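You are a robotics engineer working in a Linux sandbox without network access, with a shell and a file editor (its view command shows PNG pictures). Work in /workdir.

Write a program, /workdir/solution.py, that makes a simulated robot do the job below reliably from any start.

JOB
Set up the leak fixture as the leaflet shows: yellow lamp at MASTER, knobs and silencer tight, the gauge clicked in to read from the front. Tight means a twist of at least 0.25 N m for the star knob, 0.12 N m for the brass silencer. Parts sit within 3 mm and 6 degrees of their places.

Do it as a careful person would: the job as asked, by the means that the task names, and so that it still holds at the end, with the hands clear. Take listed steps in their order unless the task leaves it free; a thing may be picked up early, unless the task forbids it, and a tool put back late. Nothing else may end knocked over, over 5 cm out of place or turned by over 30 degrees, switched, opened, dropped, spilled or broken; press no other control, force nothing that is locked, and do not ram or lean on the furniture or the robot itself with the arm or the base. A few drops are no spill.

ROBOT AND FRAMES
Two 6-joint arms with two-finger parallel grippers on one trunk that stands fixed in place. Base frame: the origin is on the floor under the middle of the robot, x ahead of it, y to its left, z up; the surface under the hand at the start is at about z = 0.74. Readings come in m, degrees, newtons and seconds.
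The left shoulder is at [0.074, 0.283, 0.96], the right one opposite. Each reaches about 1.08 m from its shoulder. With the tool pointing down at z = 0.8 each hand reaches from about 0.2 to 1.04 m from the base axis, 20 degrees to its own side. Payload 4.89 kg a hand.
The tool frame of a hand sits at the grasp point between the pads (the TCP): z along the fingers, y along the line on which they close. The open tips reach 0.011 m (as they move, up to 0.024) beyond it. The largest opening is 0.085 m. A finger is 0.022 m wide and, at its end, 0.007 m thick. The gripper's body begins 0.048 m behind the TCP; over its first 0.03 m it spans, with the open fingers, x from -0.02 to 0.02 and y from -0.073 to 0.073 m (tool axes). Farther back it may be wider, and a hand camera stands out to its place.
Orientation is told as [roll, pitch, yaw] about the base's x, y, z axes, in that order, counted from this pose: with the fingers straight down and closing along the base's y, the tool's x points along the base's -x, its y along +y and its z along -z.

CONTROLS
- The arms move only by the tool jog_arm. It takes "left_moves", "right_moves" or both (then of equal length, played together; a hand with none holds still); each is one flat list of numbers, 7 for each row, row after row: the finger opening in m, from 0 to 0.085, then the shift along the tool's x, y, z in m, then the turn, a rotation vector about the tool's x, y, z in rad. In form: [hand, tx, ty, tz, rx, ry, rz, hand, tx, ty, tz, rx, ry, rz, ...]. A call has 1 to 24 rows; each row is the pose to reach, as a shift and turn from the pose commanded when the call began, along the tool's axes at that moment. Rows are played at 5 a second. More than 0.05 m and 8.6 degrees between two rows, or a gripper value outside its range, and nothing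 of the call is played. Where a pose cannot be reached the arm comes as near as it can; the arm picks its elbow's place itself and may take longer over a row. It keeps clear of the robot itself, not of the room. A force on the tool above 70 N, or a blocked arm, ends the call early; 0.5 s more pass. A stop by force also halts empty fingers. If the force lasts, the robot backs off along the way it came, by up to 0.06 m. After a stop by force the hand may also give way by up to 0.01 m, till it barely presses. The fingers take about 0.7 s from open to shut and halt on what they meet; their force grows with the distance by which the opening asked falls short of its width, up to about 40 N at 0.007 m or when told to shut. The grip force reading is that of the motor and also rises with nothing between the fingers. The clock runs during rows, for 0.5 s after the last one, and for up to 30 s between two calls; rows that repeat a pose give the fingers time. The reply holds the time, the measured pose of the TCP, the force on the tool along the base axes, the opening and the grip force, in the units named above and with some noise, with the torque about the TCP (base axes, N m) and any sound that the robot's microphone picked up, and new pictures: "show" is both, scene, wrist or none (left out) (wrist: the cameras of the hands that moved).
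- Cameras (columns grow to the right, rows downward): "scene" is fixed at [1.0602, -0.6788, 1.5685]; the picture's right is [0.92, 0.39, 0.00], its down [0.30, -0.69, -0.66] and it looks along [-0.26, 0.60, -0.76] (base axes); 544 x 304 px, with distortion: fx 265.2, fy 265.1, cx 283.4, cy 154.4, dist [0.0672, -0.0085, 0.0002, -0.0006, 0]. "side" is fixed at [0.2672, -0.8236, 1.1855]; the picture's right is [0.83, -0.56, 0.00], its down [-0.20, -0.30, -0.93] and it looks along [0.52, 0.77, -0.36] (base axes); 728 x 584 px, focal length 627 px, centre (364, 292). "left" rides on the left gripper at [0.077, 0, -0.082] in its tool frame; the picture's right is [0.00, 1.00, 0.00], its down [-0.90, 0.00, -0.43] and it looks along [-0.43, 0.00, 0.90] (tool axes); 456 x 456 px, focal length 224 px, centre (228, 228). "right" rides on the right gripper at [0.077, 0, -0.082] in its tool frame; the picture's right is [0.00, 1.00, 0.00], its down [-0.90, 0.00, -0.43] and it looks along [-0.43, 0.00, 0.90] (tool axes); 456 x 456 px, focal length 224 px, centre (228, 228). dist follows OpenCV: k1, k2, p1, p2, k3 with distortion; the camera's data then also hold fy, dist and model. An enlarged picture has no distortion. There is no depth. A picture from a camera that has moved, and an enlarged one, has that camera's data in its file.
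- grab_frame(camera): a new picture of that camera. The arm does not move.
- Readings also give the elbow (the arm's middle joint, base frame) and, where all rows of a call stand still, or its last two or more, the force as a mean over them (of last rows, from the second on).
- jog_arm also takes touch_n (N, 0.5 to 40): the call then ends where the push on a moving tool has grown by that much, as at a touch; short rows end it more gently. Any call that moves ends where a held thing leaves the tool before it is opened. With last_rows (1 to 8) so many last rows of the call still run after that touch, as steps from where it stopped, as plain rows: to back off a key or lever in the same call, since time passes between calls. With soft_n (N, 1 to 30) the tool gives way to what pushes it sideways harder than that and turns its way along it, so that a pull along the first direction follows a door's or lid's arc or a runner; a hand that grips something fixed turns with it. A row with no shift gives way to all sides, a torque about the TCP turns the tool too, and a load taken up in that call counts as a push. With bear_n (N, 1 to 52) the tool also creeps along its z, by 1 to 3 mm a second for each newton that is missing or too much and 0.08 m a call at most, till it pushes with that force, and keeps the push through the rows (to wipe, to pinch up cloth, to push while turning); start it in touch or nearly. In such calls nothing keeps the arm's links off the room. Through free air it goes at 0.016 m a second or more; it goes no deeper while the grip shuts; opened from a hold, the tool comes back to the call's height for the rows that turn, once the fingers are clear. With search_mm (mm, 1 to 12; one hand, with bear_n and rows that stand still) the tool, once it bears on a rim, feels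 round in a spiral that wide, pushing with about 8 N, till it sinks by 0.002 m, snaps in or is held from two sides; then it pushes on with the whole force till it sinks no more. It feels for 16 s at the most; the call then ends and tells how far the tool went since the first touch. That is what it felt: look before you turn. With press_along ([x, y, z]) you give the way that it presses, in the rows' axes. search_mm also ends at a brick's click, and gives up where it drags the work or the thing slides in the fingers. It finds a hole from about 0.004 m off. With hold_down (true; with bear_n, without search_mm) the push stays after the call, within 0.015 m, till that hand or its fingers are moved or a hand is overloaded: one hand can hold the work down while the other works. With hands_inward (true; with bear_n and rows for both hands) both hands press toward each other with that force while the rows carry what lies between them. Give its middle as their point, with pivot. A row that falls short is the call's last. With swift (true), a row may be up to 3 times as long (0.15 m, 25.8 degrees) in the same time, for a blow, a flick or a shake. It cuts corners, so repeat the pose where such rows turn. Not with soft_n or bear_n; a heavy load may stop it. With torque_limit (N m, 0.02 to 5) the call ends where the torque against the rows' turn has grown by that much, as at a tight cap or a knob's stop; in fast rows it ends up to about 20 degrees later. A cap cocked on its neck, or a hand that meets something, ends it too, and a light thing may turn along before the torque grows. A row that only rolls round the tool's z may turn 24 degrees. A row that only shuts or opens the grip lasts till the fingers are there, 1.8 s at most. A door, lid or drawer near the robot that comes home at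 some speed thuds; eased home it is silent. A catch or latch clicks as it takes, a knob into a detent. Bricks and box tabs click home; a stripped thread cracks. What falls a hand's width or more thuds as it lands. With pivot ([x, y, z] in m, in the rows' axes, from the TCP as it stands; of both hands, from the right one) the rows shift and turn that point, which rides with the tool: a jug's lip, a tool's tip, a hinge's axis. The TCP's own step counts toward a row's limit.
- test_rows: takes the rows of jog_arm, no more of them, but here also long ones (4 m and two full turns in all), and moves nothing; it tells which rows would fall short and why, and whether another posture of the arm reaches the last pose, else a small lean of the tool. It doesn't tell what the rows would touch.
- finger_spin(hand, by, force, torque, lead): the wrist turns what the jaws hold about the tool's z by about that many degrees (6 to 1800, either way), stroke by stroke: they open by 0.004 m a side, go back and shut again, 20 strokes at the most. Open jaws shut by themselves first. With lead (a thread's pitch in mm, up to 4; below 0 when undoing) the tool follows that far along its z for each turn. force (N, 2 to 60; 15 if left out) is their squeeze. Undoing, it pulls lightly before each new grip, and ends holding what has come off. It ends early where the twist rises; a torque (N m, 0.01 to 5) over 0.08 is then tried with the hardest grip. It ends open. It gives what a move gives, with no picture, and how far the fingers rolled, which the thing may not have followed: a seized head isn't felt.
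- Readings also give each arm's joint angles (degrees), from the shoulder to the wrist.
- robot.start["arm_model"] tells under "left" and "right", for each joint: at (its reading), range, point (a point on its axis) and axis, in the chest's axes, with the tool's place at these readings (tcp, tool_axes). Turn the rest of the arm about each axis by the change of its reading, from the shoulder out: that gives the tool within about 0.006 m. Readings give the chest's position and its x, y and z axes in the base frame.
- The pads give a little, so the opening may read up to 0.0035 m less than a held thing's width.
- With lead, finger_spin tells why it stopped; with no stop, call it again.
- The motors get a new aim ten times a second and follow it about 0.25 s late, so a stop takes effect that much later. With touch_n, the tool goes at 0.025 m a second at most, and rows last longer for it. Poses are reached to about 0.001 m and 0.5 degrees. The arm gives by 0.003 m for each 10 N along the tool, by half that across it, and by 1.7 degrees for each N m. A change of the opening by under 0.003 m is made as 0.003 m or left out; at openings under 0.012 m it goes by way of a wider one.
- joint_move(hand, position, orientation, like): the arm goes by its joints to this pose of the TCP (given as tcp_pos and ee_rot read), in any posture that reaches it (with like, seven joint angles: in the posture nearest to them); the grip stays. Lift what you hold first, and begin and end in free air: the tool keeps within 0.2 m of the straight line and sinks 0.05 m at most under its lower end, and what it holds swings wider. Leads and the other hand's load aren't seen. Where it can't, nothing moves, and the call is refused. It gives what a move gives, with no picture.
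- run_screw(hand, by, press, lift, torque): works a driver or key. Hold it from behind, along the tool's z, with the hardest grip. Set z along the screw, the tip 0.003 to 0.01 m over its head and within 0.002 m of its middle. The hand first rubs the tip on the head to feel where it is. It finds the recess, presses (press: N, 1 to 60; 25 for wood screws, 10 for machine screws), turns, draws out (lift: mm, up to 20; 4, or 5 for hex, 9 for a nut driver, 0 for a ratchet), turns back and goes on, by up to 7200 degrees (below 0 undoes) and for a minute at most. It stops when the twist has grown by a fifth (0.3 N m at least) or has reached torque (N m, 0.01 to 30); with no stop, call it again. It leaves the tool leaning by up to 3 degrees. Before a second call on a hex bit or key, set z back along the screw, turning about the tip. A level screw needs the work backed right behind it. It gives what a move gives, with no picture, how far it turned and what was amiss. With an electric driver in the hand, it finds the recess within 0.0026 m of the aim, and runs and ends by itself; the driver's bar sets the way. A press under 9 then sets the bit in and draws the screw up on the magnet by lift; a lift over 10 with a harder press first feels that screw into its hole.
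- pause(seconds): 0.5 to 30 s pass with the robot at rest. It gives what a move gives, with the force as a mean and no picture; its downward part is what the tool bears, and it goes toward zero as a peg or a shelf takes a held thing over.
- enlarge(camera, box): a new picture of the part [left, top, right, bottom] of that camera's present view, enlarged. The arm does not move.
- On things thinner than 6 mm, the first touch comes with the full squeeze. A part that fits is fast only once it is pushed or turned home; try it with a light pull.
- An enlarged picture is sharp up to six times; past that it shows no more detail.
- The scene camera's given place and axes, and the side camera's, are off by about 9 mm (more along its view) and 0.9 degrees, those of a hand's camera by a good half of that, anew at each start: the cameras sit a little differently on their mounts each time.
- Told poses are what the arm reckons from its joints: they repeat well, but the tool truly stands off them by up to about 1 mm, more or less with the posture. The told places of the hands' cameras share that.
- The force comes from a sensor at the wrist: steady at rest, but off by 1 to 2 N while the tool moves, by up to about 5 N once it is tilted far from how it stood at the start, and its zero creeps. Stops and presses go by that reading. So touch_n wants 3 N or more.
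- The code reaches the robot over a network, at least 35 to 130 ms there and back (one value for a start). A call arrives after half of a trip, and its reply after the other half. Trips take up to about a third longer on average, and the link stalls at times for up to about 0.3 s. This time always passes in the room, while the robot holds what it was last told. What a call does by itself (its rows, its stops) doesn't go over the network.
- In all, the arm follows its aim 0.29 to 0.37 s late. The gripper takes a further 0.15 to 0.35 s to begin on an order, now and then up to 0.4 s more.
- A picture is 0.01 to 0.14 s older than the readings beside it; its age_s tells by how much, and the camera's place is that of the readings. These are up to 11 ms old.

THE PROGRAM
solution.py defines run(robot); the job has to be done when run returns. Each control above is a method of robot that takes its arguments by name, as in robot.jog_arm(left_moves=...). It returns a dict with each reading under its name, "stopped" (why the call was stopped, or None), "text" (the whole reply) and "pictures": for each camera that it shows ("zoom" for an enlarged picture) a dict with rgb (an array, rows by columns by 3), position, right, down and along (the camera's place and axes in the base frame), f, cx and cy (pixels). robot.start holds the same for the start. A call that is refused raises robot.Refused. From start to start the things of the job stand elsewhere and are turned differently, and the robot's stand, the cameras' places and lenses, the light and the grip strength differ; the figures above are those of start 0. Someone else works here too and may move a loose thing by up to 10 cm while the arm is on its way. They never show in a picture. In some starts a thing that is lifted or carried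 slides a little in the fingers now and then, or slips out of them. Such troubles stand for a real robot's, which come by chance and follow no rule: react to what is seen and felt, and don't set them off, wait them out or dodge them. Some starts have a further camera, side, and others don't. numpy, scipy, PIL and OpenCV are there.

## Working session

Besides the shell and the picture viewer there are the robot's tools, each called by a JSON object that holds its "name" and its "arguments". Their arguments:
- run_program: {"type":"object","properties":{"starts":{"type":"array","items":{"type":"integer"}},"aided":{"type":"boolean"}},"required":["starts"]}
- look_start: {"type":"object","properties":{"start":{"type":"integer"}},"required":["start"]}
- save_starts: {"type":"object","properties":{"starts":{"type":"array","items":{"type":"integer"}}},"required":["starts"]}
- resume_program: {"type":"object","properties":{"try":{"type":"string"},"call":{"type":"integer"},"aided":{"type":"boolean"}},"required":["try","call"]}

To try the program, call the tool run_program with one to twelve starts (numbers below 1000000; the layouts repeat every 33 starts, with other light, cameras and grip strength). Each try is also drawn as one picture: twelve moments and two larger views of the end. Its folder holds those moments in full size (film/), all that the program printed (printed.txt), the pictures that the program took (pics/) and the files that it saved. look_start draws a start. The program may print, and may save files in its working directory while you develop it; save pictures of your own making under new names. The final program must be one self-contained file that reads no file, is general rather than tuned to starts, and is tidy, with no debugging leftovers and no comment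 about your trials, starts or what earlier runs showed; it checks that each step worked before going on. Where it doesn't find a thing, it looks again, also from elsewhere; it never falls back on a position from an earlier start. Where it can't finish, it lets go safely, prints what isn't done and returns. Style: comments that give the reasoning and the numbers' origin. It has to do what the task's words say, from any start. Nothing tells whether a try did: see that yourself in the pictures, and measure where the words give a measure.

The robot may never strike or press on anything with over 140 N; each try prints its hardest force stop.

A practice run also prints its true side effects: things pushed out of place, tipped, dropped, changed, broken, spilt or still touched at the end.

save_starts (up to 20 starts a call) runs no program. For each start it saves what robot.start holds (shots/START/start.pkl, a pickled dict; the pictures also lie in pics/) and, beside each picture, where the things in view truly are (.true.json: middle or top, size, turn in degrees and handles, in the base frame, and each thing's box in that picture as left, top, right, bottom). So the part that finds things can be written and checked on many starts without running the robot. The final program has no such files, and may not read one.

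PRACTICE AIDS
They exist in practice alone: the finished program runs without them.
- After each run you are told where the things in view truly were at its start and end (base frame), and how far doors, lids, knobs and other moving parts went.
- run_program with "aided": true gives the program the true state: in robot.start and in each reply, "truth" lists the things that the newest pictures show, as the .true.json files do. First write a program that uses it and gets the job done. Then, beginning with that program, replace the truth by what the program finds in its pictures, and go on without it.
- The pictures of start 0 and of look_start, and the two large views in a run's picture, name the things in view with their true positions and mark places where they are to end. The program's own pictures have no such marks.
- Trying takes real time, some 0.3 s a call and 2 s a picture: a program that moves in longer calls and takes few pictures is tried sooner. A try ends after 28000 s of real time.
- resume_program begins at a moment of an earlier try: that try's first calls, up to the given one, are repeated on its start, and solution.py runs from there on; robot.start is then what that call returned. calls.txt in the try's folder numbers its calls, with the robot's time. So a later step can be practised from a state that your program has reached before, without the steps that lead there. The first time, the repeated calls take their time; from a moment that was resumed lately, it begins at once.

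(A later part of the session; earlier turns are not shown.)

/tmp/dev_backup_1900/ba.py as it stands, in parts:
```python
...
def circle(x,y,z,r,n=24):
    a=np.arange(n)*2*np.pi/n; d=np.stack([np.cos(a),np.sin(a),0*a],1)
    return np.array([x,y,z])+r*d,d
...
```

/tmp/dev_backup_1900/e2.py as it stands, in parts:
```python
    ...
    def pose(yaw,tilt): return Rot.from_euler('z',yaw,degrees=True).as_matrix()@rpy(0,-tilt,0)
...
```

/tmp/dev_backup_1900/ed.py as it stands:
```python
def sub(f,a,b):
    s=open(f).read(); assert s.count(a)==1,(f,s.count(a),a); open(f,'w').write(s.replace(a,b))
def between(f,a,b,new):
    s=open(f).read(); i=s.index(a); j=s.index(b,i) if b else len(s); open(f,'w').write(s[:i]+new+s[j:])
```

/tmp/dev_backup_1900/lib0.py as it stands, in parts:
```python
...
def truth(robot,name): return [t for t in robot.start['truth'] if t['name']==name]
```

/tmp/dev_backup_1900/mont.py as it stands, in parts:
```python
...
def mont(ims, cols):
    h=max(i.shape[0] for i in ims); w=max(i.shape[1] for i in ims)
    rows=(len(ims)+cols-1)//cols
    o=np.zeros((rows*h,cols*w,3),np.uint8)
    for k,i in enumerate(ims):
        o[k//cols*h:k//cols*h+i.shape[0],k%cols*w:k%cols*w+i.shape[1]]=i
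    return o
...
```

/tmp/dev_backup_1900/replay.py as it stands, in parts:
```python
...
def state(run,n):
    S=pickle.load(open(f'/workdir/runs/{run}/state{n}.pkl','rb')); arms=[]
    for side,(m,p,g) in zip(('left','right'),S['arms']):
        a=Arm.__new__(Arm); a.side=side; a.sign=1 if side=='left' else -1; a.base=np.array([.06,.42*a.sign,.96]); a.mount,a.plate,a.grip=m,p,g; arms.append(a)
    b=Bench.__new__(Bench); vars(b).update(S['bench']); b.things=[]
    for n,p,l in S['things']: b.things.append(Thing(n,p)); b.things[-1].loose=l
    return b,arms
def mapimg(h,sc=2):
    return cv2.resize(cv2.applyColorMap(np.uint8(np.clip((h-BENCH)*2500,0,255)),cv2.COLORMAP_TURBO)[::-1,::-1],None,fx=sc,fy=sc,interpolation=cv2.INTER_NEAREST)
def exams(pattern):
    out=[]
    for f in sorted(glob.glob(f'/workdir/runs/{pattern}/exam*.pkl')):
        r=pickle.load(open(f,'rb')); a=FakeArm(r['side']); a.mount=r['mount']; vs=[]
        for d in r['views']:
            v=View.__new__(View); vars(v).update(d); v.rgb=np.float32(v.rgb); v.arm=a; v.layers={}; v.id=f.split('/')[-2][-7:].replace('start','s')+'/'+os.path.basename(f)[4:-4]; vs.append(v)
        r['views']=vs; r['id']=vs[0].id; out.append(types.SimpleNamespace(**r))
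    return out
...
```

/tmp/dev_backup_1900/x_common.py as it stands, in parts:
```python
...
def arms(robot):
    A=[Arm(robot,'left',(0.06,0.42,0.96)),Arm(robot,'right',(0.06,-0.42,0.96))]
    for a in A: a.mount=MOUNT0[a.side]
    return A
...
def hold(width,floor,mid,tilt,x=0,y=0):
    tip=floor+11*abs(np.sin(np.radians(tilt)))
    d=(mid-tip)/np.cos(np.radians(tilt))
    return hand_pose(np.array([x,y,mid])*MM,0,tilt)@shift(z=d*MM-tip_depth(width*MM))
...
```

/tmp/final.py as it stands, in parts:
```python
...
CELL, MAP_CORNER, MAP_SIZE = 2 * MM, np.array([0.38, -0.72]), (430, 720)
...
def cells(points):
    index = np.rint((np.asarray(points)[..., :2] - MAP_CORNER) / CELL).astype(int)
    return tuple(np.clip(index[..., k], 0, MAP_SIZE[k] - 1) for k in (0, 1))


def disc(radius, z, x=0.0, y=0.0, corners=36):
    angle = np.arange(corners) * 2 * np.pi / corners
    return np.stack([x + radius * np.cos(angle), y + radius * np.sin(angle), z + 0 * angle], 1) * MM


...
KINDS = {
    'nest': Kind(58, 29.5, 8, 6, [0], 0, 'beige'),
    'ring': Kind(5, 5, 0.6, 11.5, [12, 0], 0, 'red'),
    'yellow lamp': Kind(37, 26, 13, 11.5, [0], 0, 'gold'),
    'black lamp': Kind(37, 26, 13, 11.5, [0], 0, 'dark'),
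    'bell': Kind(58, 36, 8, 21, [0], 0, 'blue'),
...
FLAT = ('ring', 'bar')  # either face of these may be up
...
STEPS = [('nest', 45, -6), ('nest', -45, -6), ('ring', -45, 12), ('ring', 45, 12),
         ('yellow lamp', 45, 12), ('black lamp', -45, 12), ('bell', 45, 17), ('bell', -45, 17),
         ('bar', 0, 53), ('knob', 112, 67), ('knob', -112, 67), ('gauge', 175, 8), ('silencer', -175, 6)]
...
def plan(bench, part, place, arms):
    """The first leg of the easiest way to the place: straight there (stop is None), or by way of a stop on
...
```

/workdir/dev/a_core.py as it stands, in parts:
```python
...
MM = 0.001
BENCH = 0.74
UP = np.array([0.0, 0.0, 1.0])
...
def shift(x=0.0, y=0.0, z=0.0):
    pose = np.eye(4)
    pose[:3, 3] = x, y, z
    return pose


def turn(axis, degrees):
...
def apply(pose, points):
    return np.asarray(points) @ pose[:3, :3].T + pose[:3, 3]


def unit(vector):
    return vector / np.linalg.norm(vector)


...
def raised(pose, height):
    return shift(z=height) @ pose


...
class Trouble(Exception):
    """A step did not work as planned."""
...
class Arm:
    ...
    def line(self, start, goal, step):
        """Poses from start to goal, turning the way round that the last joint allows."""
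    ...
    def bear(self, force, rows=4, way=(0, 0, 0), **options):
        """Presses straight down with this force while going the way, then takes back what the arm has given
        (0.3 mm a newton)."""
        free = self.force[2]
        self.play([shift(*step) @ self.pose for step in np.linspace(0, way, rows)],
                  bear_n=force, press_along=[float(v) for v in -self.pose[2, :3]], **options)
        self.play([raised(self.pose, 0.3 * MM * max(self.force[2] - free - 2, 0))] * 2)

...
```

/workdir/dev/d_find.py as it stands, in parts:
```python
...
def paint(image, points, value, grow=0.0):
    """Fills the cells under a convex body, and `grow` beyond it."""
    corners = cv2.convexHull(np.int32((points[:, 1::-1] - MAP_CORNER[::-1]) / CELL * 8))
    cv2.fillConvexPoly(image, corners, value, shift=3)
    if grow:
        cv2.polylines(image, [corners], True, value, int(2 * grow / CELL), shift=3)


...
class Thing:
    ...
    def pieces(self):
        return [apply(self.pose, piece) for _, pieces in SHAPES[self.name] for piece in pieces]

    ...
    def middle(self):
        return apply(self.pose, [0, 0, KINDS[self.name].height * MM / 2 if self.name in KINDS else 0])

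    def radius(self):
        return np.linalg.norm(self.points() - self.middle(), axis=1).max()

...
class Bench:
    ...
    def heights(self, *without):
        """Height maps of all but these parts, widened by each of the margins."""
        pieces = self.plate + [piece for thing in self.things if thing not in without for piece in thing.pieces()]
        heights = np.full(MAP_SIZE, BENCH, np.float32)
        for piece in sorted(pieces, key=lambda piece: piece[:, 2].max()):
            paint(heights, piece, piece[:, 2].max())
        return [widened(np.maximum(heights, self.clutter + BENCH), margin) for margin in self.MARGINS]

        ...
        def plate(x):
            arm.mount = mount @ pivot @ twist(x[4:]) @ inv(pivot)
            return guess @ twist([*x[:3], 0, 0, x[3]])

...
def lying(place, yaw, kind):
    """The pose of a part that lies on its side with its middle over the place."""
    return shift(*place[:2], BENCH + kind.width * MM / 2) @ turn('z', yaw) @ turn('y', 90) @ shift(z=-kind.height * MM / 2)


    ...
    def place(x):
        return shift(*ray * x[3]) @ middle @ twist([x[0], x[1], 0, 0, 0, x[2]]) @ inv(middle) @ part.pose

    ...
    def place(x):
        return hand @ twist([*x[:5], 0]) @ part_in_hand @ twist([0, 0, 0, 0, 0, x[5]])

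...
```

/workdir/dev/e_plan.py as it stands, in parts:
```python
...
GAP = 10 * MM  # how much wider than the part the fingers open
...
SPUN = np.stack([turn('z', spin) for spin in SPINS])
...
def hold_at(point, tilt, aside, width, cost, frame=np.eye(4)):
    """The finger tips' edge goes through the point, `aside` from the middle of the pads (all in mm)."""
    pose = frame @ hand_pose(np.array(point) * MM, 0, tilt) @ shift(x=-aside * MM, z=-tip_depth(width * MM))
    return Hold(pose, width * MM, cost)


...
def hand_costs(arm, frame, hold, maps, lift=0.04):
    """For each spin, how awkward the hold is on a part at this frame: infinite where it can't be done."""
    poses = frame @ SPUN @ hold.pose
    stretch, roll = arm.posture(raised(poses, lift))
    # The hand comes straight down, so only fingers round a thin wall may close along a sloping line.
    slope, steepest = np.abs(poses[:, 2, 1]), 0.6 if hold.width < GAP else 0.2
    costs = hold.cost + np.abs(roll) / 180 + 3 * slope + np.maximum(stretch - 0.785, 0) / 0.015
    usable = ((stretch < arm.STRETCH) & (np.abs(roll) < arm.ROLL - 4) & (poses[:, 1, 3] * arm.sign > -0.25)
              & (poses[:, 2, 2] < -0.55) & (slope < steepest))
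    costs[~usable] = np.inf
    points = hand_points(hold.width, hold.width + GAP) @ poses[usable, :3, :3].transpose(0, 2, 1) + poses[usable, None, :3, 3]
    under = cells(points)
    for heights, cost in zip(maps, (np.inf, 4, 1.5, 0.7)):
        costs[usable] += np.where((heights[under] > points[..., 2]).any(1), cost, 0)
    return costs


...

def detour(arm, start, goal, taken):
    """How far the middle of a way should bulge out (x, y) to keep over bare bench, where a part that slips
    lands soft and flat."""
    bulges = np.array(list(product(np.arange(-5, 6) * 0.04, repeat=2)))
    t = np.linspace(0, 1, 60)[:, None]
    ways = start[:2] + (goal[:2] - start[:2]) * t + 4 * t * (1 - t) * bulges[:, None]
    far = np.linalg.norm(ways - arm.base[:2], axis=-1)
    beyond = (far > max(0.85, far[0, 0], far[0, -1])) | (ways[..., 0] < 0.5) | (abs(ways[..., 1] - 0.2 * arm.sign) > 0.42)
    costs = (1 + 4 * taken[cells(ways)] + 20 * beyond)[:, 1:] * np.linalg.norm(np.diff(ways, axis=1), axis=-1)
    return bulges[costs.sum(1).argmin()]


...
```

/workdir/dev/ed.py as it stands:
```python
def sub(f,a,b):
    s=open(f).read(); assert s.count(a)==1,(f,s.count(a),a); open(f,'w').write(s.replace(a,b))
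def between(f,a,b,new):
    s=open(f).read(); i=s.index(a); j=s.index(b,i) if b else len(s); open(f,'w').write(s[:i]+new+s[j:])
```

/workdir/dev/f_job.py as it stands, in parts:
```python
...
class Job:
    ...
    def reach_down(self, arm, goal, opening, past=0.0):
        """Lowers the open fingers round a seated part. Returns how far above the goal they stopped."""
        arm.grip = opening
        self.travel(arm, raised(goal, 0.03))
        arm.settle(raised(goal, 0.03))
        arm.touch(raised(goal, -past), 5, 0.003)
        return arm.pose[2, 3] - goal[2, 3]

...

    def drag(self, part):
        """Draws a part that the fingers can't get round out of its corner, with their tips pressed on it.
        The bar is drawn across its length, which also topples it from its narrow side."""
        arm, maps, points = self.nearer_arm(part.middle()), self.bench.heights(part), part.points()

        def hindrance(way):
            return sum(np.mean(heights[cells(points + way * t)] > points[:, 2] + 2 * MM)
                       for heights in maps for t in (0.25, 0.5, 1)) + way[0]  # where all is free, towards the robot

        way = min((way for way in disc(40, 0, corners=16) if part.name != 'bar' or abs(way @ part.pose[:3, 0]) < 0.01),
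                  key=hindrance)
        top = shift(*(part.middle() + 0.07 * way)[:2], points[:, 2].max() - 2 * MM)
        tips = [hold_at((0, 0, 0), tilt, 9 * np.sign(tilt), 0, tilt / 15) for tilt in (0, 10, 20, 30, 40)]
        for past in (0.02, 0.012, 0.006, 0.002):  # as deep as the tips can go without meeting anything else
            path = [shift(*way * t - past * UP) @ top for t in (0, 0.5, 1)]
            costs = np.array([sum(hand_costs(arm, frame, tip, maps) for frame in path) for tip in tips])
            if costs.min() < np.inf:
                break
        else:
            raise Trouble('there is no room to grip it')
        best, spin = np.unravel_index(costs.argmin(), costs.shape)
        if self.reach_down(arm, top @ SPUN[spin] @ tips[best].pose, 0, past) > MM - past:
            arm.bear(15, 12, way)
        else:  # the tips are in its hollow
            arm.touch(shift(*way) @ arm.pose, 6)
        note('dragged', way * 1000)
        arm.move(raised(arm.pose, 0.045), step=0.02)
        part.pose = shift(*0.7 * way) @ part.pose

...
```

```bash
cd /workdir; dev/odd2 runs/031_*
```

```text
#### runs/031_start0
[62.5] ===== nest 45 
DROPPED at [ 0.898 -0.008  0.85 ] 8
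[128.6] ===== nest -45 
DROPPED at [ 0.891 -0.085  0.848] 11
[177.2] ===== ring -45 
DROPPED at [ 0.873 -0.069  0.868] 6
[233.3] examine ring [ 0.9 -0.1  0.8] -146.98 35.15 1.00 |  [-0.6  0.3  0.4] yaw -52.0 tilt 34
[284.7] ===== ring 45 
DROPPED at [ 0.893 -0.025  0.866] 8
[378.0] examine ring 129.43 20.79 0.85 |  [-0.   1.1  0.1] yaw -52.0 tilt 21
[447.5] examine ring 53.52 20.55 0.92 |  [-0.   0.4 -1. ] yaw -52.0 tilt 21
[494.8] ===== yellow lamp 45 
DROPPED at 13
[558.6] examine yellow lamp [ 0.9 -0.   0.8] -60.98 44.05 0.70 |  [-0.   1.2 -0.4] yaw 55.0 tilt 44
[606.6] ===== black lamp -45 
DROPPED at [ 0.894 -0.094  0.879] 4
[644.9] ===== bell 45 
DROPPED at [ 0.888 -0.006  0.891] 2
[697.9] ===== bell -45 
DROPPED at [ 0.878 -0.093  0.888] 12
[766.0] examine bell [ 0.9 -0.1  0.8] 177.40 21.66 0.92 |  [-0.3 -0.1 -1.3] yaw 138.0 tilt 21
[800.8] ===== bar 0 
DROPPED at [ 0.893 -0.056  0.922] 4
[854.8] examine bar [ 1.  -0.1  0.8] -82.63 96.95 0.81 |  [ 4.5  0.6 -9.8] yaw -90.0 tilt 180
[896.5] examine bar [ 1.  -0.1  0.7] 90.34 0.00 0.87 |  [-1.8  0.4  0. ] yaw -90.0 tilt 180
bar: there is no room to grip it
bar: there is no room to grip it
bar: there is no room to grip it
Stopped: the bar could not be fitted. Not done: bar, knob, knob, gauge, silencer
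#### runs/031_start2
[62.2] ===== nest 45 
DROPPED at [ 0.897 -0.008  0.849] 8
[115.1] ===== nest -45 
DROPPED at [ 0.89  -0.083  0.847] 11
[165.1] ===== ring -45 
DROPPED at [ 0.874 -0.069  0.868] 6
[218.4] examine ring [ 0.9 -0.1  0.8] 96.00 21.32 0.99 |  [ 0.5 -0.7 -0.2] yaw -34.0 tilt 20
[274.9] ===== ring 45 
DROPPED at 8
[350.8] examine ring 89.75 30.79 1.00 |  [-3.  -0.1  2.2] yaw -35.0 tilt 31
[396.1] examine ring 59.97 30.39 0.89 |  [ 0.2  0.1 -1.4] yaw -35.0 tilt 31
[440.5] ===== yellow lamp 45 
DROPPED at 13
[501.9] examine yellow lamp 180.00 0.00 0.81 |  [-1.1 -0.2 -0.3] yaw 15.0 tilt 0
[540.4] ===== black lamp -45 
DROPPED at [ 0.893 -0.093  0.879] 4
[577.2] ===== bell 45 
DROPPED at [ 0.889 -0.006  0.891] 2
[625.5] ===== bell -45 
DROPPED at [ 0.878 -0.092  0.885] 12
[689.4] examine bell [ 0.8 -0.1  0.8] -44.34 179.62 0.76 |  [ 0.9 -0.3 -0.1] yaw 47.0 tilt 180
[689.4] leg 25.16 right 15.66 44.74 True 
[737.2] examine bell -90.47 90.00 0.61 |  [ 0.1  0.3 -0. ] yaw 180.0 tilt 90
[776.5] ===== bar 0 
DROPPED at [ 0.893 -0.054  0.924] 4
bar: there is no room to grip it
bar: there is no room to grip it
bar: there is no room to grip it
Stopped: the bar could not be fitted. Not done: bar, knob, knob, gauge, silencer
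#### runs/031_start3
[63.0] ===== nest 45 
DROPPED at 15
[131.0] examine nest -89.96 0.00 0.93 |  [-0.8 -0.9  0.2] yaw 69.0 tilt 0
[160.4] ===== nest -45 
DROPPED at [ 0.934 -0.044  0.845] 6
[213.9] ===== ring -45 
DROPPED at [ 0.923 -0.02   0.868] 5
[268.2] examine ring [ 0.9 -0.   0.8] -138.63 16.41 0.94 |  [-0.2 -0.   0.1] yaw -119.0 tilt 16
ring: it slipped out of the fingers
[310.1] examine ring [ 0.9 -0.   0.8] 94.37 12.76 0.86 |  [-0.2 -0.4 -0. ] yaw -119.0 tilt 13
[329.4] ===== ring 45 
DROPPED at 10
[393.2] examine ring -124.93 34.06 0.75 |  [-0.3  0.  -0.1] yaw -119.0 tilt 34
[426.1] examine ring -8.73 33.84 0.77 |  [-0.6  0.3 -0. ] yaw -119.0 tilt 34
[460.1] examine ring -8.88 34.03 0.77 |  [-0.5  0.1 -0.1] yaw -119.0 tilt 34
[493.9] examine ring -125.03 33.88 0.77 |  [-0.3  0.3 -0.1] yaw -119.0 tilt 34
[527.7] examine ring 44.85 33.81 0.78 |  [-0.6  0.2 -0. ] yaw -119.0 tilt 34
[566.3] examine ring -170.21 33.87 0.77 |  [-0.7  0.2 -0. ] yaw -119.0 tilt 34
[599.3] examine ring -170.21 33.90 0.78 |  [-0.4  0.  -0.1] yaw -119.0 tilt 34
[633.2] examine ring -63.19 34.17 0.74 |  [-0.3 -0.  -0.2] yaw -119.0 tilt 34
[664.9] examine ring 44.84 33.87 0.77 |  [-0.2 -0.1 -0. ] yaw -119.0 tilt 34
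[697.2] examine ring 135.79 33.87 0.77 |  [-0.4  0.1 -0.1] yaw -119.0 tilt 34
[734.5] examine ring 44.84 33.90 0.78 |  [-0.6  0.  -0.1] yaw -119.0 tilt 34
[768.1] examine ring -8.77 33.86 0.77 |  [-0.3  0.2 -0.1] yaw -119.0 tilt 34
[801.3] examine ring 44.86 34.01 0.77 |  [-0.4 -0.1 -0.1] yaw -119.0 tilt 34
[834.6] examine ring 44.84 33.96 0.77 |  [-0.4 -0.  -0.1] yaw -119.0 tilt 34
[867.4] examine ring -55.70 33.90 0.78 |  [-0.4  0.1 -0.1] yaw -119.0 tilt 34
Stopped: the ring could not be fitted. Not done: ring, yellow lamp, black lamp, bell, bell, bar, knob, knob, gauge, silencer
#### runs/031_start4
[65.7] ===== nest 45 
nest: stopped in row 22 (left hand): the held thing left the tool; the commanded pose is now the measured one
DROPPED at 6
[164.1] examine nest -93.10 11.59 0.99 |  [ 0.3  0.2 -3.4] yaw 168.0 tilt 13
[205.2] ===== nest -45 
DROPPED at 4
[261.9] examine nest -0.07 7.67 0.92 |  [ 0.7 -0.3 -1.6] yaw 33.0 tilt 7
[298.4] ===== ring -45 
DROPPED at 11
[356.7] examine ring 3.77 16.58 0.87 |  [ 0.4 -0.8  0.3] yaw -59.0 tilt 16
[405.7] ===== ring 45 
DROPPED at 9
[461.6] examine ring -132.79 36.05 0.95 |  [-0.2 -0.4  0.1] yaw -53.0 tilt 36
[514.0] ===== yellow lamp 45 
DROPPED at 6
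[566.8] examine yellow lamp 167.75 33.77 0.75 |  [ 0.3 -0.6 -0.3] yaw -101.0 tilt 32
[604.6] ===== black lamp -45 
black lamp: stopped in row 10 (left hand): the held thing left the tool; the commanded pose is now the measured one
DROPPED at 13
[688.3] examine black lamp 86.68 0.00 0.86 |  [-0.1 -0.5  0.4] yaw -85.0 tilt 0
[717.5] ===== bell 45 
DROPPED at 10
[784.5] examine bell 1.95 21.72 0.97 |  [ 0.4 -0.6 -0.4] yaw -142.0 tilt 22
[821.1] ===== bell -45 
DROPPED at 6
[867.2] ===== bar 0 
DROPPED at 11
[926.4] examine bar [1.  0.  0.8] 93.20 32.67 0.74 |  [ 1.4 -1.3 -7.2] yaw -87.0 tilt 180
bar: there is no room to grip it
[951.5] examine bar [1.  0.  0.8] 93.41 32.51 0.76 |  [ 1.4 -1.2 -7.6] yaw -87.0 tilt 180
bar: there is no room to grip it
[982.6] examine bar [1.  0.  0.8] 93.26 32.49 0.79 |  [ 1.6 -1.5 -7.3] yaw -87.0 tilt 180
bar: there is no room to grip it
Stopped: the bar could not be fitted. Not done: bar, knob, knob, gauge, silencer
```

```bash
cd /workdir; for r in runs/0*; do n=$(grep -c "=====" $r/printed.txt); f=$(grep -c DROPPED $r/printed.txt); echo "$r steps=$n forced=$f slips: $(grep -B3 'left the tool; the commanded pose is now the  *heard\|left the tool.*heard' $r/printed.txt | grep 'heard' | grep 'left the tool' | sed 's/ w=.*stop=stopped//; s/(.*//' | tr -s ' ' | tr '\n' ';') $(grep '^[a-z ]*:.*\(left the tool\|slipped\)' $r/printed.txt | cut -d: -f1 | tr '\n' ',')"; done | cut -c1-330
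```

```text
runs/002_start0 steps=0 forced=0 slips:  
runs/003_start0 steps=0 forced=0 slips:  
runs/004_start0 steps=0 forced=0 slips:  
runs/005_start0 steps=0 forced=0 slips:  
runs/006_start0 steps=0 forced=0 slips:  
runs/007_start0 steps=0 forced=0 slips:  
runs/008_start0 steps=0 forced=0 slips:  
runs/009_start0 steps=0 forced=0 slips:  
runs/010_start0 steps=0 forced=0 slips:  
runs/011_start0 steps=0 forced=0 slips:  
runs/012_start0 steps=0 forced=0 slips:  
runs/013_start15 steps=0 forced=0 slips:  
runs/013_start3 steps=0 forced=0 slips:  
runs/013_start5 steps=0 forced=0 slips:  
runs/013_start9 steps=0 forced=0 slips:  
runs/014_start1 steps=3 forced=0 slips:  
runs/014_start3 steps=9 forced=0 slips:  
runs/015_start3 steps=0 forced=0 slips:  
runs/016_start1 steps=13 forced=0 slips:  
runs/016_start3 steps=4 forced=0 slips:  
runs/017_start0 steps=13 forced=0 slips:  
runs/017_start2 steps=13 forced=0 slips:  
runs/017_start3 steps=13 forced=0 slips:  
runs/017_start4 steps=13 forced=0 slips:  [164.5] left p=[ 737.1 -245.8 802.7] in row 3 ; [366.9] left p=[853.8 458.1 879.2] in row 8 ; [598.4] right p=[ 850.5 -165.3 884.8] in row 10 ; ring,bell,knob,
runs/018_start0 steps=1 forced=0 slips:  
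runs/019_start0 steps=0 forced=0 slips:  
runs/020_start15 steps=13 forced=0 slips:  [210.2] right p=[ 693.1 -285.4 801.6] in row 8 ; [276.1] right p=[893.8 -50.9 829.3] in row 3 ; [369.6] left p=[784.7 117.3 796.7] in row 9 ; [470.7] right p=[ 562.4 -280.4 786.7] in row 7 ; [544.9] right p=[790.4 -60.4 794.4] in row 23 ; [1002.8] left p=[910.1 134.5 790.1] in row 7 ; r
runs/020_start5 steps=13 forced=0 slips:  [311.8] right p=[792.5 -1. 800.1] in row 10 ; black lamp,
runs/020_start6 steps=13 forced=0 slips:  [111.2] left p=[889.9 -5.7 802.7] in row 16 ; [258.1] right p=[ 670.9 -214.5 801.4] in row 13 ; nest,ring,
runs/020_start7 steps=13 forced=0 slips:  
runs/021_start10 steps=13 forced=9 slips:  [160.4] left p=[701.9 14.1 796. ] in row 3 ; [408.2] left p=[811.8 53.4 781.4] in row 2 ; [609.1] left p=[763.5 78.2 795.9] in row 6 ; black lamp,
runs/021_start11 steps=8 forced=7 slips:  
runs/021_start8 steps=3 forced=1 slips:  [269.3] right p=[ 641.4 -277.5 800.9] in row 8 ; ring,
runs/021_start9 steps=13 forced=10 slips:  [433.2] right p=[ 607.9 -421.9 886.1] in row 5 ; [1543.9] right p=[641.2 2.1 789. ] in row 7 ; [1609.5] right p=[ 811.5 -312.4 794.5] in row 6 ; ring,silencer,silencer,
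runs/022_start12 steps=13 forced=9 slips:  
runs/022_start13 steps=13 forced=9 slips:  [840.0] right p=[ 938.5 -113.3 883.9] in row 14 ; knob,silencer,
runs/022_start14 steps=9 forced=8 slips:  
runs/022_start8 steps=13 forced=9 slips:  
runs/023_start14 steps=1 forced=0 slips:  
runs/024_start14 steps=1 forced=0 slips:  
runs/025_start16 steps=4 forced=0 slips:  [226.1] right p=[872.4 111.7 825.3] in row 6 ; ring,
runs/025_start17 steps=13 forced=0 slips:  [294.4] right p=[784. -56.2 798.5] in row 8 ; [364.2] left p=[899.2 64.5 880.8] in row 15 ; black lamp,bell,
runs/025_start18 steps=13 forced=0 slips:  
runs/025_start19 steps=13 forced=0 slips:  
runs/026_start18 steps=1 forced=0 slips:  
runs/027_start18 steps=1 forced=0 slips:  
runs/028_start18 steps=1 forced=0 slips:  
runs/029_start18 steps=1 forced=0 slips:  
runs/030_start16 steps=1 forced=0 slips:  
runs/031_start0 steps=9 forced=9 slips:  
runs/031_start2 steps=9 forced=9 slips:  
runs/031_start3 steps=4 forced=4 slips:  [287.0] right p=[950.6 -55.4 828.7] in row 4 ; ring,
runs/031_start4 steps=9 forced=9 slips:  [99.8] left p=[827.9 195.8 854.2] in row 22 ; [625.7] left p=[817.8 26. 832.5] in row 10 ; nest,black lamp,
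```

View /workdir/runs/031_start2/film.png

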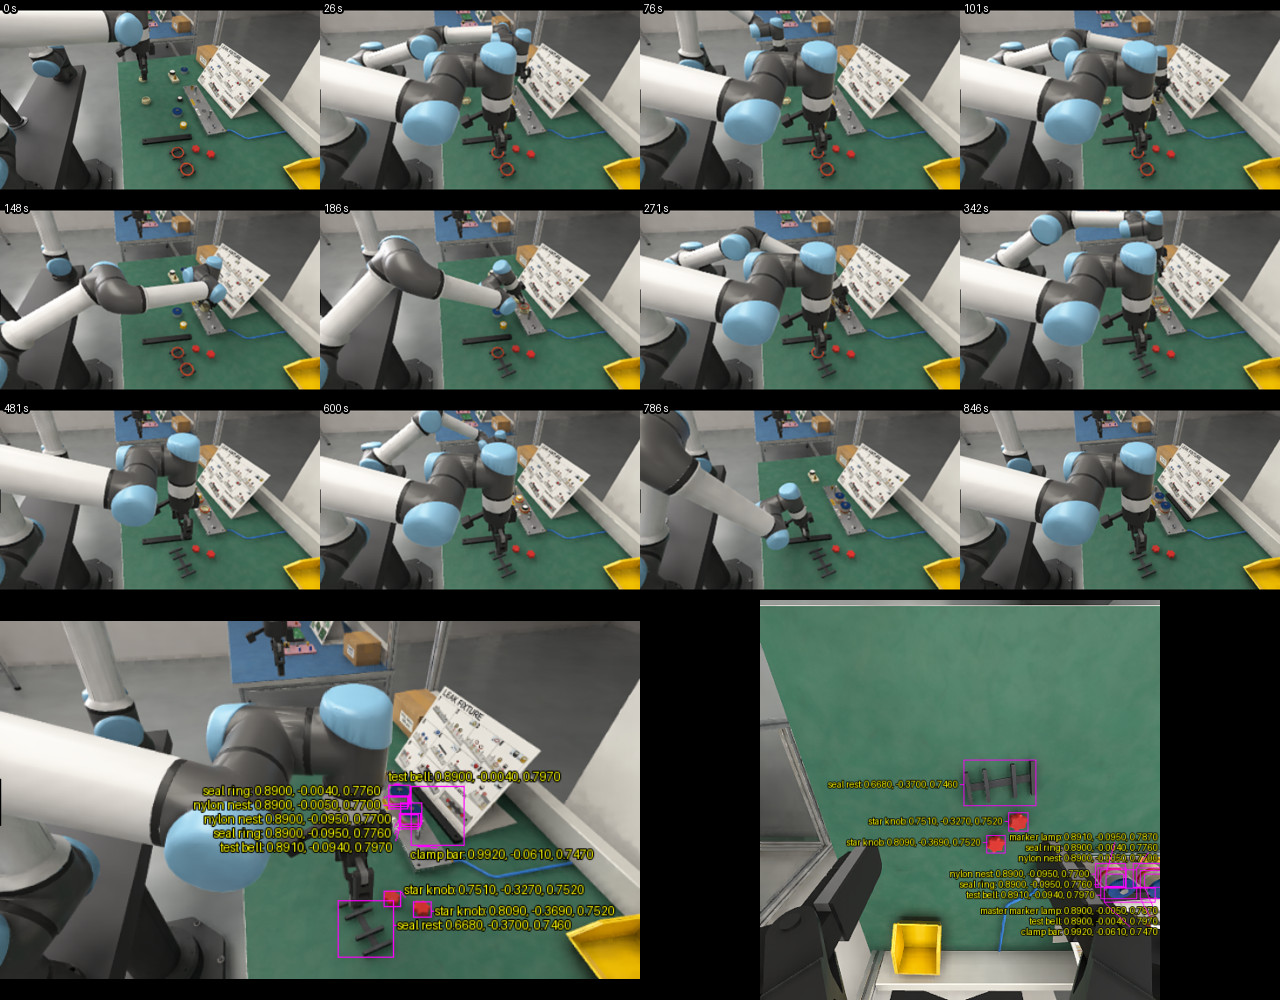

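```bash
cd /workdir/dev; cat off.py | head -20; nproc; cat > t34.py <<'E'
"""planner feasibility: rings hanging on their nest"""
from replay import *
import time, multiprocessing as mp, collections
runs=['020_start5','020_start6','020_start7','020_start15','021_start9','021_start10','031_start3','031_start4']
rng=np.random.default_rng(0)
def cases(n):
    out=[]
    for _ in range(n):
        run=runs[rng.integers(len(runs))]; k=int(rng.integers(2,4)); tilt=rng.uniform(13,40); yaw=rng.uniform(0,360)
        off=np.interp(tilt,[13,21,27,34,47],[2.5,5.5,8.6,11.8,20]); z=np.interp(tilt,[13,21,27,34,47],[5.5,5,4.7,3.5,4])
        out.append((run,k,tilt,yaw,off,z))
    return out
def job(c):
    run,k,tilt,yaw,off,z=c
    name,y,zz=STEPS[k]; b,arms=state(run,k); place=shift(0,y*MM,zz*MM)
    part=max([t for t in b.things if t.name==name and t.loose],key=lambda p:p.pose[1,3]*place[1,3])
    part.pose=arms[0].plate@place@turn('z',yaw)@shift(off*MM,0,(2.5+z)*MM)@turn('y',tilt)@shift(z=-2.5*MM)
    t0=time.process_time(); leg=plan(b,part,place,arms); return leg.cost,time.process_time()-t0,round(arms[0].plate[0,3],2)
if __name__=='__main__':
    C=cases(int(sys.argv[1]))
    with mp.Pool(2) as p: out=p.map(job,C)
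    for c,o in zip(C,out):
        if o[0]==np.inf: print(c[:2],np.round(c[2:4]),o[2])
    print('fail',sum(o[0]==np.inf for o in out),'of',len(out),'cost',np.median([o[0] for o in out]),'time',np.mean([o[1] for o in out]))
E
./mk; time python3 t34.py 120; time python3 t28.py 200
```

```text
"""offline helpers"""
import json,glob,os,sys,pickle,types
for f in ('a_core','b_see','c_shapes','d_find','e_plan'): exec(open('/workdir/dev/'+f+'.py').read())
from mont import mont
note=print
class FakeArm:
    def __init__(s,side,mount=None): s.side=side; s.mount=np.eye(4) if mount is None else twist(mount); s.width=0.085
def load(f,arm,width=0.085):
    d=json.load(open(f[:-4]+'.json')); d={k:(np.array(v) if isinstance(v,list) else v) for k,v in d.items()}
    d['rgb']=cv2.imread(f)[:,:,::-1].copy()
    arm.width=width; arm.pose=np.eye(4); v=View(d,arm); v.hand=v.told@inv(CAMERA); v.id=os.path.basename(f)[:-4]
    return v
def loadrun(D,arms):
    V={};arm=None
    for f in sorted(glob.glob(D+'/pics/*.png')):
        b=os.path.basename(f)
        if b.startswith('000') or 'scene' in b or 'side' in b: continue
        if 'left' in b: arm='left'
        if 'right' in b: arm='right'
        V[int(b[:3])]=load(f,arms[arm])
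2
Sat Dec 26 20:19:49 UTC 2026
('031_start3', 3) [20. 15.] 0.94
('021_start9', 3) [35.  1.] 0.89
('020_start15', 3) [ 14. 263.] 0.89
('020_start5', 2) [24. 10.] 0.89
('020_start7', 3) [ 23. 359.] 0.89
('031_start3', 3) [24. 49.] 0.94
('021_start10', 3) [ 22. 141.] 0.89
('020_start7', 3) [ 19. 224.] 0.89
('021_start10', 2) [ 17. 162.] 0.89
('031_start4', 3) [19. 19.] 0.89
('021_start9', 2) [18. 33.] 0.89
('021_start9', 3) [ 21. 242.] 0.89
('020_start5', 2) [ 30. 358.] 0.89
('031_start4', 3) [ 16. 262.] 0.89
('020_start5', 3) [ 39. 345.] 0.89
('021_start9', 2) [32.  6.] 0.89
('020_start5', 3) [ 27. 334.] 0.89
('021_start10', 2) [ 25. 348.] 0.89
('020_start6', 3) [20. 87.] 0.89
('020_start6', 3) [19. 45.] 0.89
('021_start10', 3) [ 23. 199.] 0.89
('031_start3', 2) [38. 16.] 0.94
('021_start9', 3) [ 24. 299.] 0.89
('020_start5', 2) [23. 28.] 0.89
('020_start7', 3) [ 20. 253.] 0.89
('021_start10', 3) [ 16. 311.] 0.89
('020_start5', 2) [ 20. 311.] 0.89
('021_start10', 3) [ 27. 124.] 0.89
('021_start9', 3) [22. 66.] 0.89
('021_start10', 3) [20. 51.] 0.89
('020_start5', 3) [32. 60.] 0.89
('021_start10', 3) [ 18. 189.] 0.89
('031_start3', 3) [ 15. 353.] 0.94
('020_start5', 3) [ 13. 278.] 0.89
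('021_start10', 3) [ 29. 346.] 0.89
('020_start5', 2) [ 26. 268.] 0.89
('020_start7', 2) [23. 23.] 0.89
('021_start10', 3) [ 15. 142.] 0.89
('031_start4', 3) [ 26. 329.] 0.89
('021_start9', 2) [ 15. 313.] 0.89
('021_start10', 3) [26. 59.] 0.89
('020_start7', 3) [ 22. 256.] 0.89
('020_start5', 2) [ 27. 284.] 0.89
('021_start10', 3) [ 26. 356.] 0.89
('021_start9', 3) [ 23. 117.] 0.89
('021_start9', 2) [24.  0.] 0.89
('020_start5', 3) [ 24. 353.] 0.89
('021_start10', 3) [ 27. 271.] 0.89
('020_start6', 3) [ 21. 276.] 0.89
('021_start9', 3) [ 16. 141.] 0.89
('031_start4', 2) [ 26. 154.] 0.89
('031_start3', 3) [ 35. 359.] 0.94
('020_start7', 2) [ 18. 141.] 0.89
('021_start10', 3) [ 25. 212.] 0.89
('020_start6', 3) [22. 63.] 0.89
('031_start4', 3) [ 23. 119.] 0.89
('021_start9', 3) [ 18. 184.] 0.89
('021_start9', 2) [ 17. 318.] 0.89
('031_start3', 3) [ 13. 257.] 0.94
('020_start7', 2) [ 20. 207.] 0.89
('031_start4', 2) [ 21. 258.] 0.89
fail 61 of 120 cost inf time 0.15545505756666672
('bell', 'flip', 'bench') 7 7
('bell', 'side', 'bench') 14 14
('bell', 'up', 'bench') 18 18
('gauge', 'side', 'bench') 16 16
('knob', 'flip', 'bench') 17 17
('knob', 'flip', 'plate') 1 1
('knob', 'tilt', 'bench') 19 21
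('knob', 'tilt', 'plate') 1 1
('lamp', 'flip', 'bench') 6 6
('lamp', 'flip', 'plate') 3 3
('lamp', 'side', 'bench') 18 20
('lamp', 'up', 'bench') 16 16
('lamp', 'up', 'plate') 1 1
('nest', 'flip', 'plate') 3 3
('nest', 'side', 'bench') 10 11
('nest', 'side', 'plate') 13 14
('nest', 'up', 'bench') 3 3
('nest', 'up', 'plate') 6 6
('silencer', 'side', 'bench') 20 21
('silencer', 'side', 'plate') 1 1
fail 7 of 200 time 0.26030713951 0.4743607739999991
real	0m10.307s
user	0m18.707s
sys	0m0.777s

real	0m29.104s
user	0m53.177s
sys	0m1.505s
```

View /tmp/a.png

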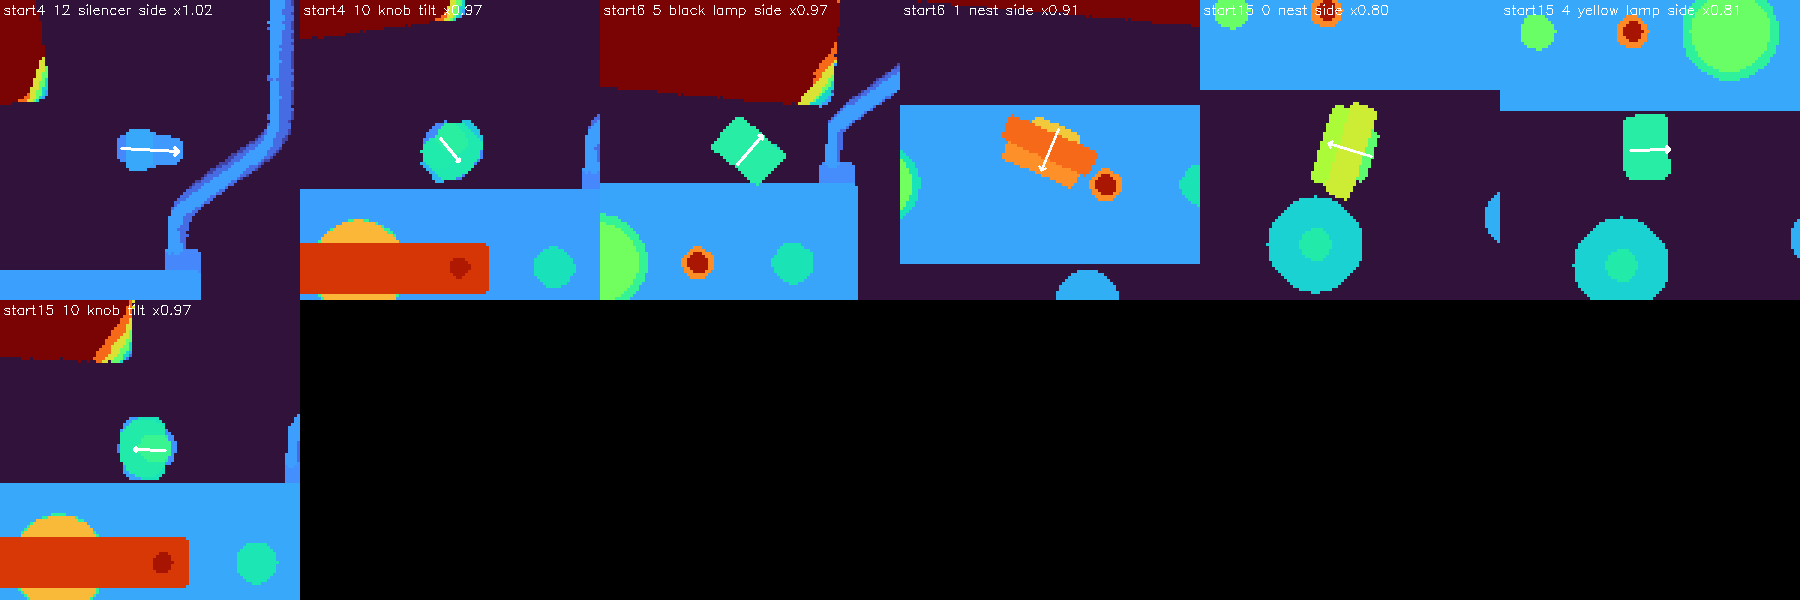

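```bash
cd /workdir/dev; cat > /tmp/e.py <<'E'
import sys; sys.path.insert(0,'/workdir/dev')
from ed import *
sub('d_find.py','''        pieces = self.plate + [piece for thing in self.things if thing not in without for piece in thing.pieces()]
        heights = np.full(MAP_SIZE, BENCH, np.float32)
        for piece in sorted(pieces, key=lambda piece: piece[:, 2].max()):
            paint(heights, piece, piece[:, 2].max())
''','''        things = [thing for thing in self.things if thing not in without]
        tops = [(piece, piece[:, 2].max(), 0) for piece in sum((thing.pieces() for thing in things), self.plate)]
        for nest in (thing for thing in things if thing.name == 'nest' and not thing.loose):
            mouth = apply(nest.pose, disc(19.5, 30))  # of the lamp's pocket
            tops.append((mouth, mouth[0, 2], 12 * MM))
        heights = np.full(MAP_SIZE, BENCH, np.float32)
        for piece, top, depth in sorted(tops, key=lambda entry: entry[1]):
            paint(heights, piece, top - depth)
''')
E
python3 /tmp/e.py; python3 t34.py 120 | tail -40
cat > t35.py <<'E'
from replay import *
for r in exams('0[23]*'):
    if r.name=='ring' and r.truth and r.truth['tilt']>8 and r.truth['centre'][2]>0.775:
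        run=[d for d in glob.glob('/workdir/runs/0[23]*') if os.path.exists(d+'/exam'+r.id.split('/')[1]+'.pkl') and d.endswith('start'+r.id.split('/')[0].split('t')[-1].replace('s','').lstrip('_0123456789') ) or True]
        c=np.array(r.truth['centre']); print(r.id,r.truth['tilt'],c*1000,(Thing('ring',r.pose).middle()-c)*1000, np.round(r.pose[:2,2],2)*100)
E
python3 t35.py
```

```text
('020_start5', 3) [ 39. 345.] 0.89
('031_start3', 2) [38. 16.] 0.94
('031_start3', 3) [ 35. 359.] 0.94
fail 3 of 120 cost 11.865540490542763 time 0.1475605300833333
s14/0211 30 [862.  38. 778.] [ 4.4 -0.  -1.9] [-78. -10.]
s14/0217 30 [862.  38. 778.] [ 7.  -0.9  3.9] [26.  1.]
s14/0230 30 [862.  38. 778.] [ 0.  -0.9  0.4] [-48. -13.]
s16/0136 27 [884.  88. 782.] [-1.5 -1.2 -0.4] [-33. -33.]
s16/0159 46 [856.  81. 784.] [-1.7 -1.2  0.7] [-64. -35.]
s16/0176 47 [861.  78. 784.] [-1.4 -1.5  0.9] [-65. -34.]
s16/0193 48 [865.  74. 784.] [-2.  -0.9  1.1] [-68. -30.]
s16/0126 27 [884.  88. 782.] [-1.7 -1.2 -0.1] [-33. -34.]
_s0/0115 34 [879. -93. 781.] [ 0.6 -0.3 -0.4] [-57.   9.]
_s0/0181 21 [891.   3. 783.] [ 0.  -1.1 -0.1] [ 5. 35.]
_s0/0208 21 [891.   3. 783.] [ 0.  -0.4  1. ] [ 4. 35.]
_s2/0113 20 [883. -93. 783.] [-0.5  0.7  0.2] [-34.  13.]
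_s2/0176 31 [890.   6. 781.] [ 3.   0.1 -2.2] [ 1. 51.]
_s2/0194 31 [890.   6. 781.] [-0.2 -0.1  1.4] [ 1. 51.]
_s3/0140 16 [937. -41. 784.] [ 0.2  0.  -0.1] [-18.  21.]
_s3/0163 13 [939. -44. 783.] [0.2 0.4 0. ] [-12.  19.]
_s3/0203 34 [940.  34. 780.] [ 0.3 -0.   0.1] [ -2. -56.]
_s3/0219 34 [940.  34. 780.] [ 0.6 -0.3  0. ] [ -3. -56.]
_s3/0235 34 [940.  34. 780.] [ 0.5 -0.1  0.1] [ -2. -56.]
_s3/0251 34 [940.  34. 780.] [ 0.3 -0.3  0.1] [ -2. -56.]
_s3/0267 34 [940.  34. 780.] [ 0.6 -0.2  0. ] [ -3. -56.]
_s3/0285 34 [940.  34. 780.] [ 0.7 -0.2  0. ] [ -3. -56.]
_s3/0301 34 [940.  34. 780.] [ 0.4 -0.   0.1] [ -3. -56.]
_s3/0317 34 [940.  34. 780.] [0.3 0.  0.2] [ -3. -56.]
_s3/0332 34 [940.  34. 780.] [0.2 0.1 0. ] [ -3. -56.]
_s3/0348 34 [940.  34. 780.] [ 0.4 -0.1  0.1] [ -3. -56.]
_s3/0366 34 [940.  34. 780.] [ 0.6 -0.   0.1] [ -3. -56.]
_s3/0382 34 [940.  34. 780.] [ 0.3 -0.2  0.1] [ -3. -56.]
_s3/0398 34 [940.  34. 780.] [0.4 0.1 0.1] [ -3. -56.]
_s3/0414 34 [940.  34. 780.] [0.4 0.  0.1] [ -2. -56.]
_s3/0430 34 [940.  34. 780.] [ 0.4 -0.1  0.1] [ -3. -56.]
_s4/0185 16 [894.   8. 784.] [-0.4  0.8 -0.3] [20. 20.]
_s4/0239 36 [883.  86. 781.] [ 0.2  0.4 -0.1] [-38. -45.]
```

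```bash
cd /workdir/dev; cat > /tmp/e.py <<'E'
import sys; sys.path.insert(0,'/workdir/dev')
from ed import *
sub('e_plan.py','0.6 if hold.width < GAP','0.68 if hold.width < GAP')
sub('e_plan.py','''def detour(''','''def plan_dragging(bench, part, arms):
    """How the shut finger tips can draw a part towards the open bench: the arm, its pose on top of the part,
    how much deeper the tips may go without meeting anything else, and the way."""
    maps, points, middle = bench.heights(part), part.points(), part.middle()
    # From behind the plate the way out leads round its left end, since the hose leaves at the right.
    behind = middle[0] > arms[0].plate[0, 3] + 0.05 and middle[1] < arms[0].plate[1, 3] + 0.23 + part.radius()
    outward = np.array([-0.5, 1, 0] if behind else [-1, 0, 0])

    def hindrance(way):
        return sum(np.mean(heights[cells(points + way * t)] > points[:, 2] + 2 * MM)
                   for heights in maps for t in (0.25, 0.5, 0.75, 1)) - 3 * way @ outward

    ways = [way for length in ((40, 80) if behind else [40]) for way in disc(length, 0, corners=24)]
    if part.name == 'bar' and abs(part.pose[2, 2]) < 0.9:  # drawn across its length, it topples from its narrow side
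        ways = [way for way in ways if abs(unit(way) @ part.pose[:3, 0]) < 0.25]
    tips = [(arm, hold_at((0, 0, 0), tilt, 9 * np.sign(tilt), 0, abs(tilt) / 15)) for arm in arms for tilt in range(-40, 41, 10)]
    for way, past in product(sorted(ways, key=hindrance)[:4], (0.02, 0.012, 0.006, 0.002)):
        top = shift(*(middle + 3 * MM * unit(way))[:2], points[:, 2].max() - 2 * MM)
        path = [shift(*way * t - past * UP) @ top for t in (0, 0.5, 1)]
        costs = np.array([sum(hand_costs(arm, frame, tip, maps) for frame in path) for arm, tip in tips])
        if costs.min() < np.inf:
            best, spin = np.unravel_index(costs.argmin(), costs.shape)
            return tips[best][0], top @ SPUN[spin] @ tips[best][1].pose, past, way
    raise Trouble('there is no room to grip it')


def detour(''')
between('f_job.py','''    def drag(self, part):''','''            arm.bear(15, 12, way)''','''    def drag(self, part):
        """Draws a part that the fingers can't get round out of its corner, with their tips pressed on it."""
        arm, pose, past, way = plan_dragging(self.bench, part, self.arms)
        if self.reach_down(arm, pose, 0, past) > MM - past:
''')
sub('f_job.py','arm.bear(15, 12, way)','arm.bear(15, int(np.linalg.norm(way) / 0.0035) + 1, way)')
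E
python3 /tmp/e.py; cat > t36.py <<'E'
"""offline herding of parts that lie behind the plate"""
from replay import *
import time, multiprocessing as mp
runs=['020_start5','020_start6','020_start7','020_start15','021_start9','021_start10','017_start3','017_start4','025_start17','025_start18','025_start19','022_start13']
rng=np.random.default_rng(int(sys.argv[2]))
def cases(n):
    out=[]
    while len(out)<n:
        run=runs[rng.integers(len(runs))]; k=8 if sys.argv[3]=='bar' else int(rng.choice([0,1,2,3,4,5,6,7,9,10,11,12]))
        name,y,z=STEPS[k]; b,arms=state(run,k); kind=KINDS[name]; place=shift(0,y*MM,z*MM)
        parts=[t for t in b.things if t.name==name and t.loose]
        if not parts: continue
        part=max(parts,key=lambda p:p.pose[1,3]*place[1,3]); h=b.heights(part)[0]
        for _ in range(50):
            xy=(arms[0].plate@place)[:2,3]+[rng.uniform(.06,.15),rng.normal()*.03]; yaw=rng.uniform(0,360)
            how=rng.choice(['up','side','flip'],p=[.3,.5,.2]) if name not in ('gauge','silencer') else 'side'
            if name=='knob': how=rng.choice(['tilt','flip'])
            if name in FLAT: how='up'
            if name=='bar': yaw=90+rng.normal()*4
            if how=='up': pose=shift(*xy,BENCH)@turn('z',yaw)
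            elif how=='flip': pose=shift(*xy,BENCH+kind.height*MM)@turn('z',yaw)@turn('y',180)
            elif how=='tilt': pose=shift(*xy,BENCH)@turn('z',yaw)@turn('y',58)@turn('z',rng.uniform(0,60))
            else: pose=lying(np.r_[xy,0],yaw,kind)@turn('z',rng.uniform(0,60))
            P=Thing(name,pose).points(); pose=raised(pose,BENCH-min(P[:,2].min(),apply(pose,kind.height*MM*UP)[2])); P=Thing(name,pose).points()
            if h[cells(P)].max()<BENCH+0.003: break
        else: continue
        out.append((run,k,pose,str(how)))
    return out
def job(c):
    run,k,pose,how=c
    name,y,z=STEPS[k]; b,arms=state(run,k); place=shift(0,y*MM,z*MM)@turn('z',90*(name=='bar'))
    part=max([t for t in b.things if t.name==name and t.loose],key=lambda p:p.pose[1,3]*place[1,3]); part.pose=pose
    tr=[part.middle()]; res='loop'
    for i in range(14):
        if plan(b,part,place,arms).cost<np.inf: res='ok'; break
        try: arm,p,past,way=plan_dragging(b,part,arms)
        except Trouble: res='noroom'; break
        part.pose=shift(*way)@part.pose; tr.append(part.middle())
    h=b.heights()[0]; m=mapimg(h,1)
    for a,c2 in zip(tr,tr[1:]+tr[-1:]):
        f=lambda p:(int(MAP_SIZE[1]-cells(p)[1]),int(MAP_SIZE[0]-cells(p)[0]))
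        cv2.line(m,f(a),f(c2),(255,255,255)); cv2.circle(m,f(a),2,(255,255,255))
    m=m[40:280,90:540].copy(); cv2.putText(m,f'{run[4:]} {name} {how} {res} {len(tr)-1}',(3,230),0,.5,(255,255,255))
    return res,len(tr)-1,m
if __name__=='__main__':
    C=cases(int(sys.argv[1]))
    with mp.Pool(2) as p: out=p.map(job,C)
    import collections; print(collections.Counter((o[0],o[1]) for o in out))
    ims=[o[2] for o in sorted(out,key=lambda o:(o[0]=='ok',-o[1])) if o[0]!='ok' or o[1]][:20]
    cv2.imwrite('/tmp/a.png',mont(ims,4))
E
time python3 t36.py 20 0 bar
```

```text
Counter({('loop', 14): 8, ('noroom', 0): 4, ('ok', 7): 2, ('ok', 1): 2, ('ok', 8): 2, ('ok', 6): 1, ('ok', 5): 1})
real	0m56.366s
user	1m45.424s
sys	0m1.152s
```

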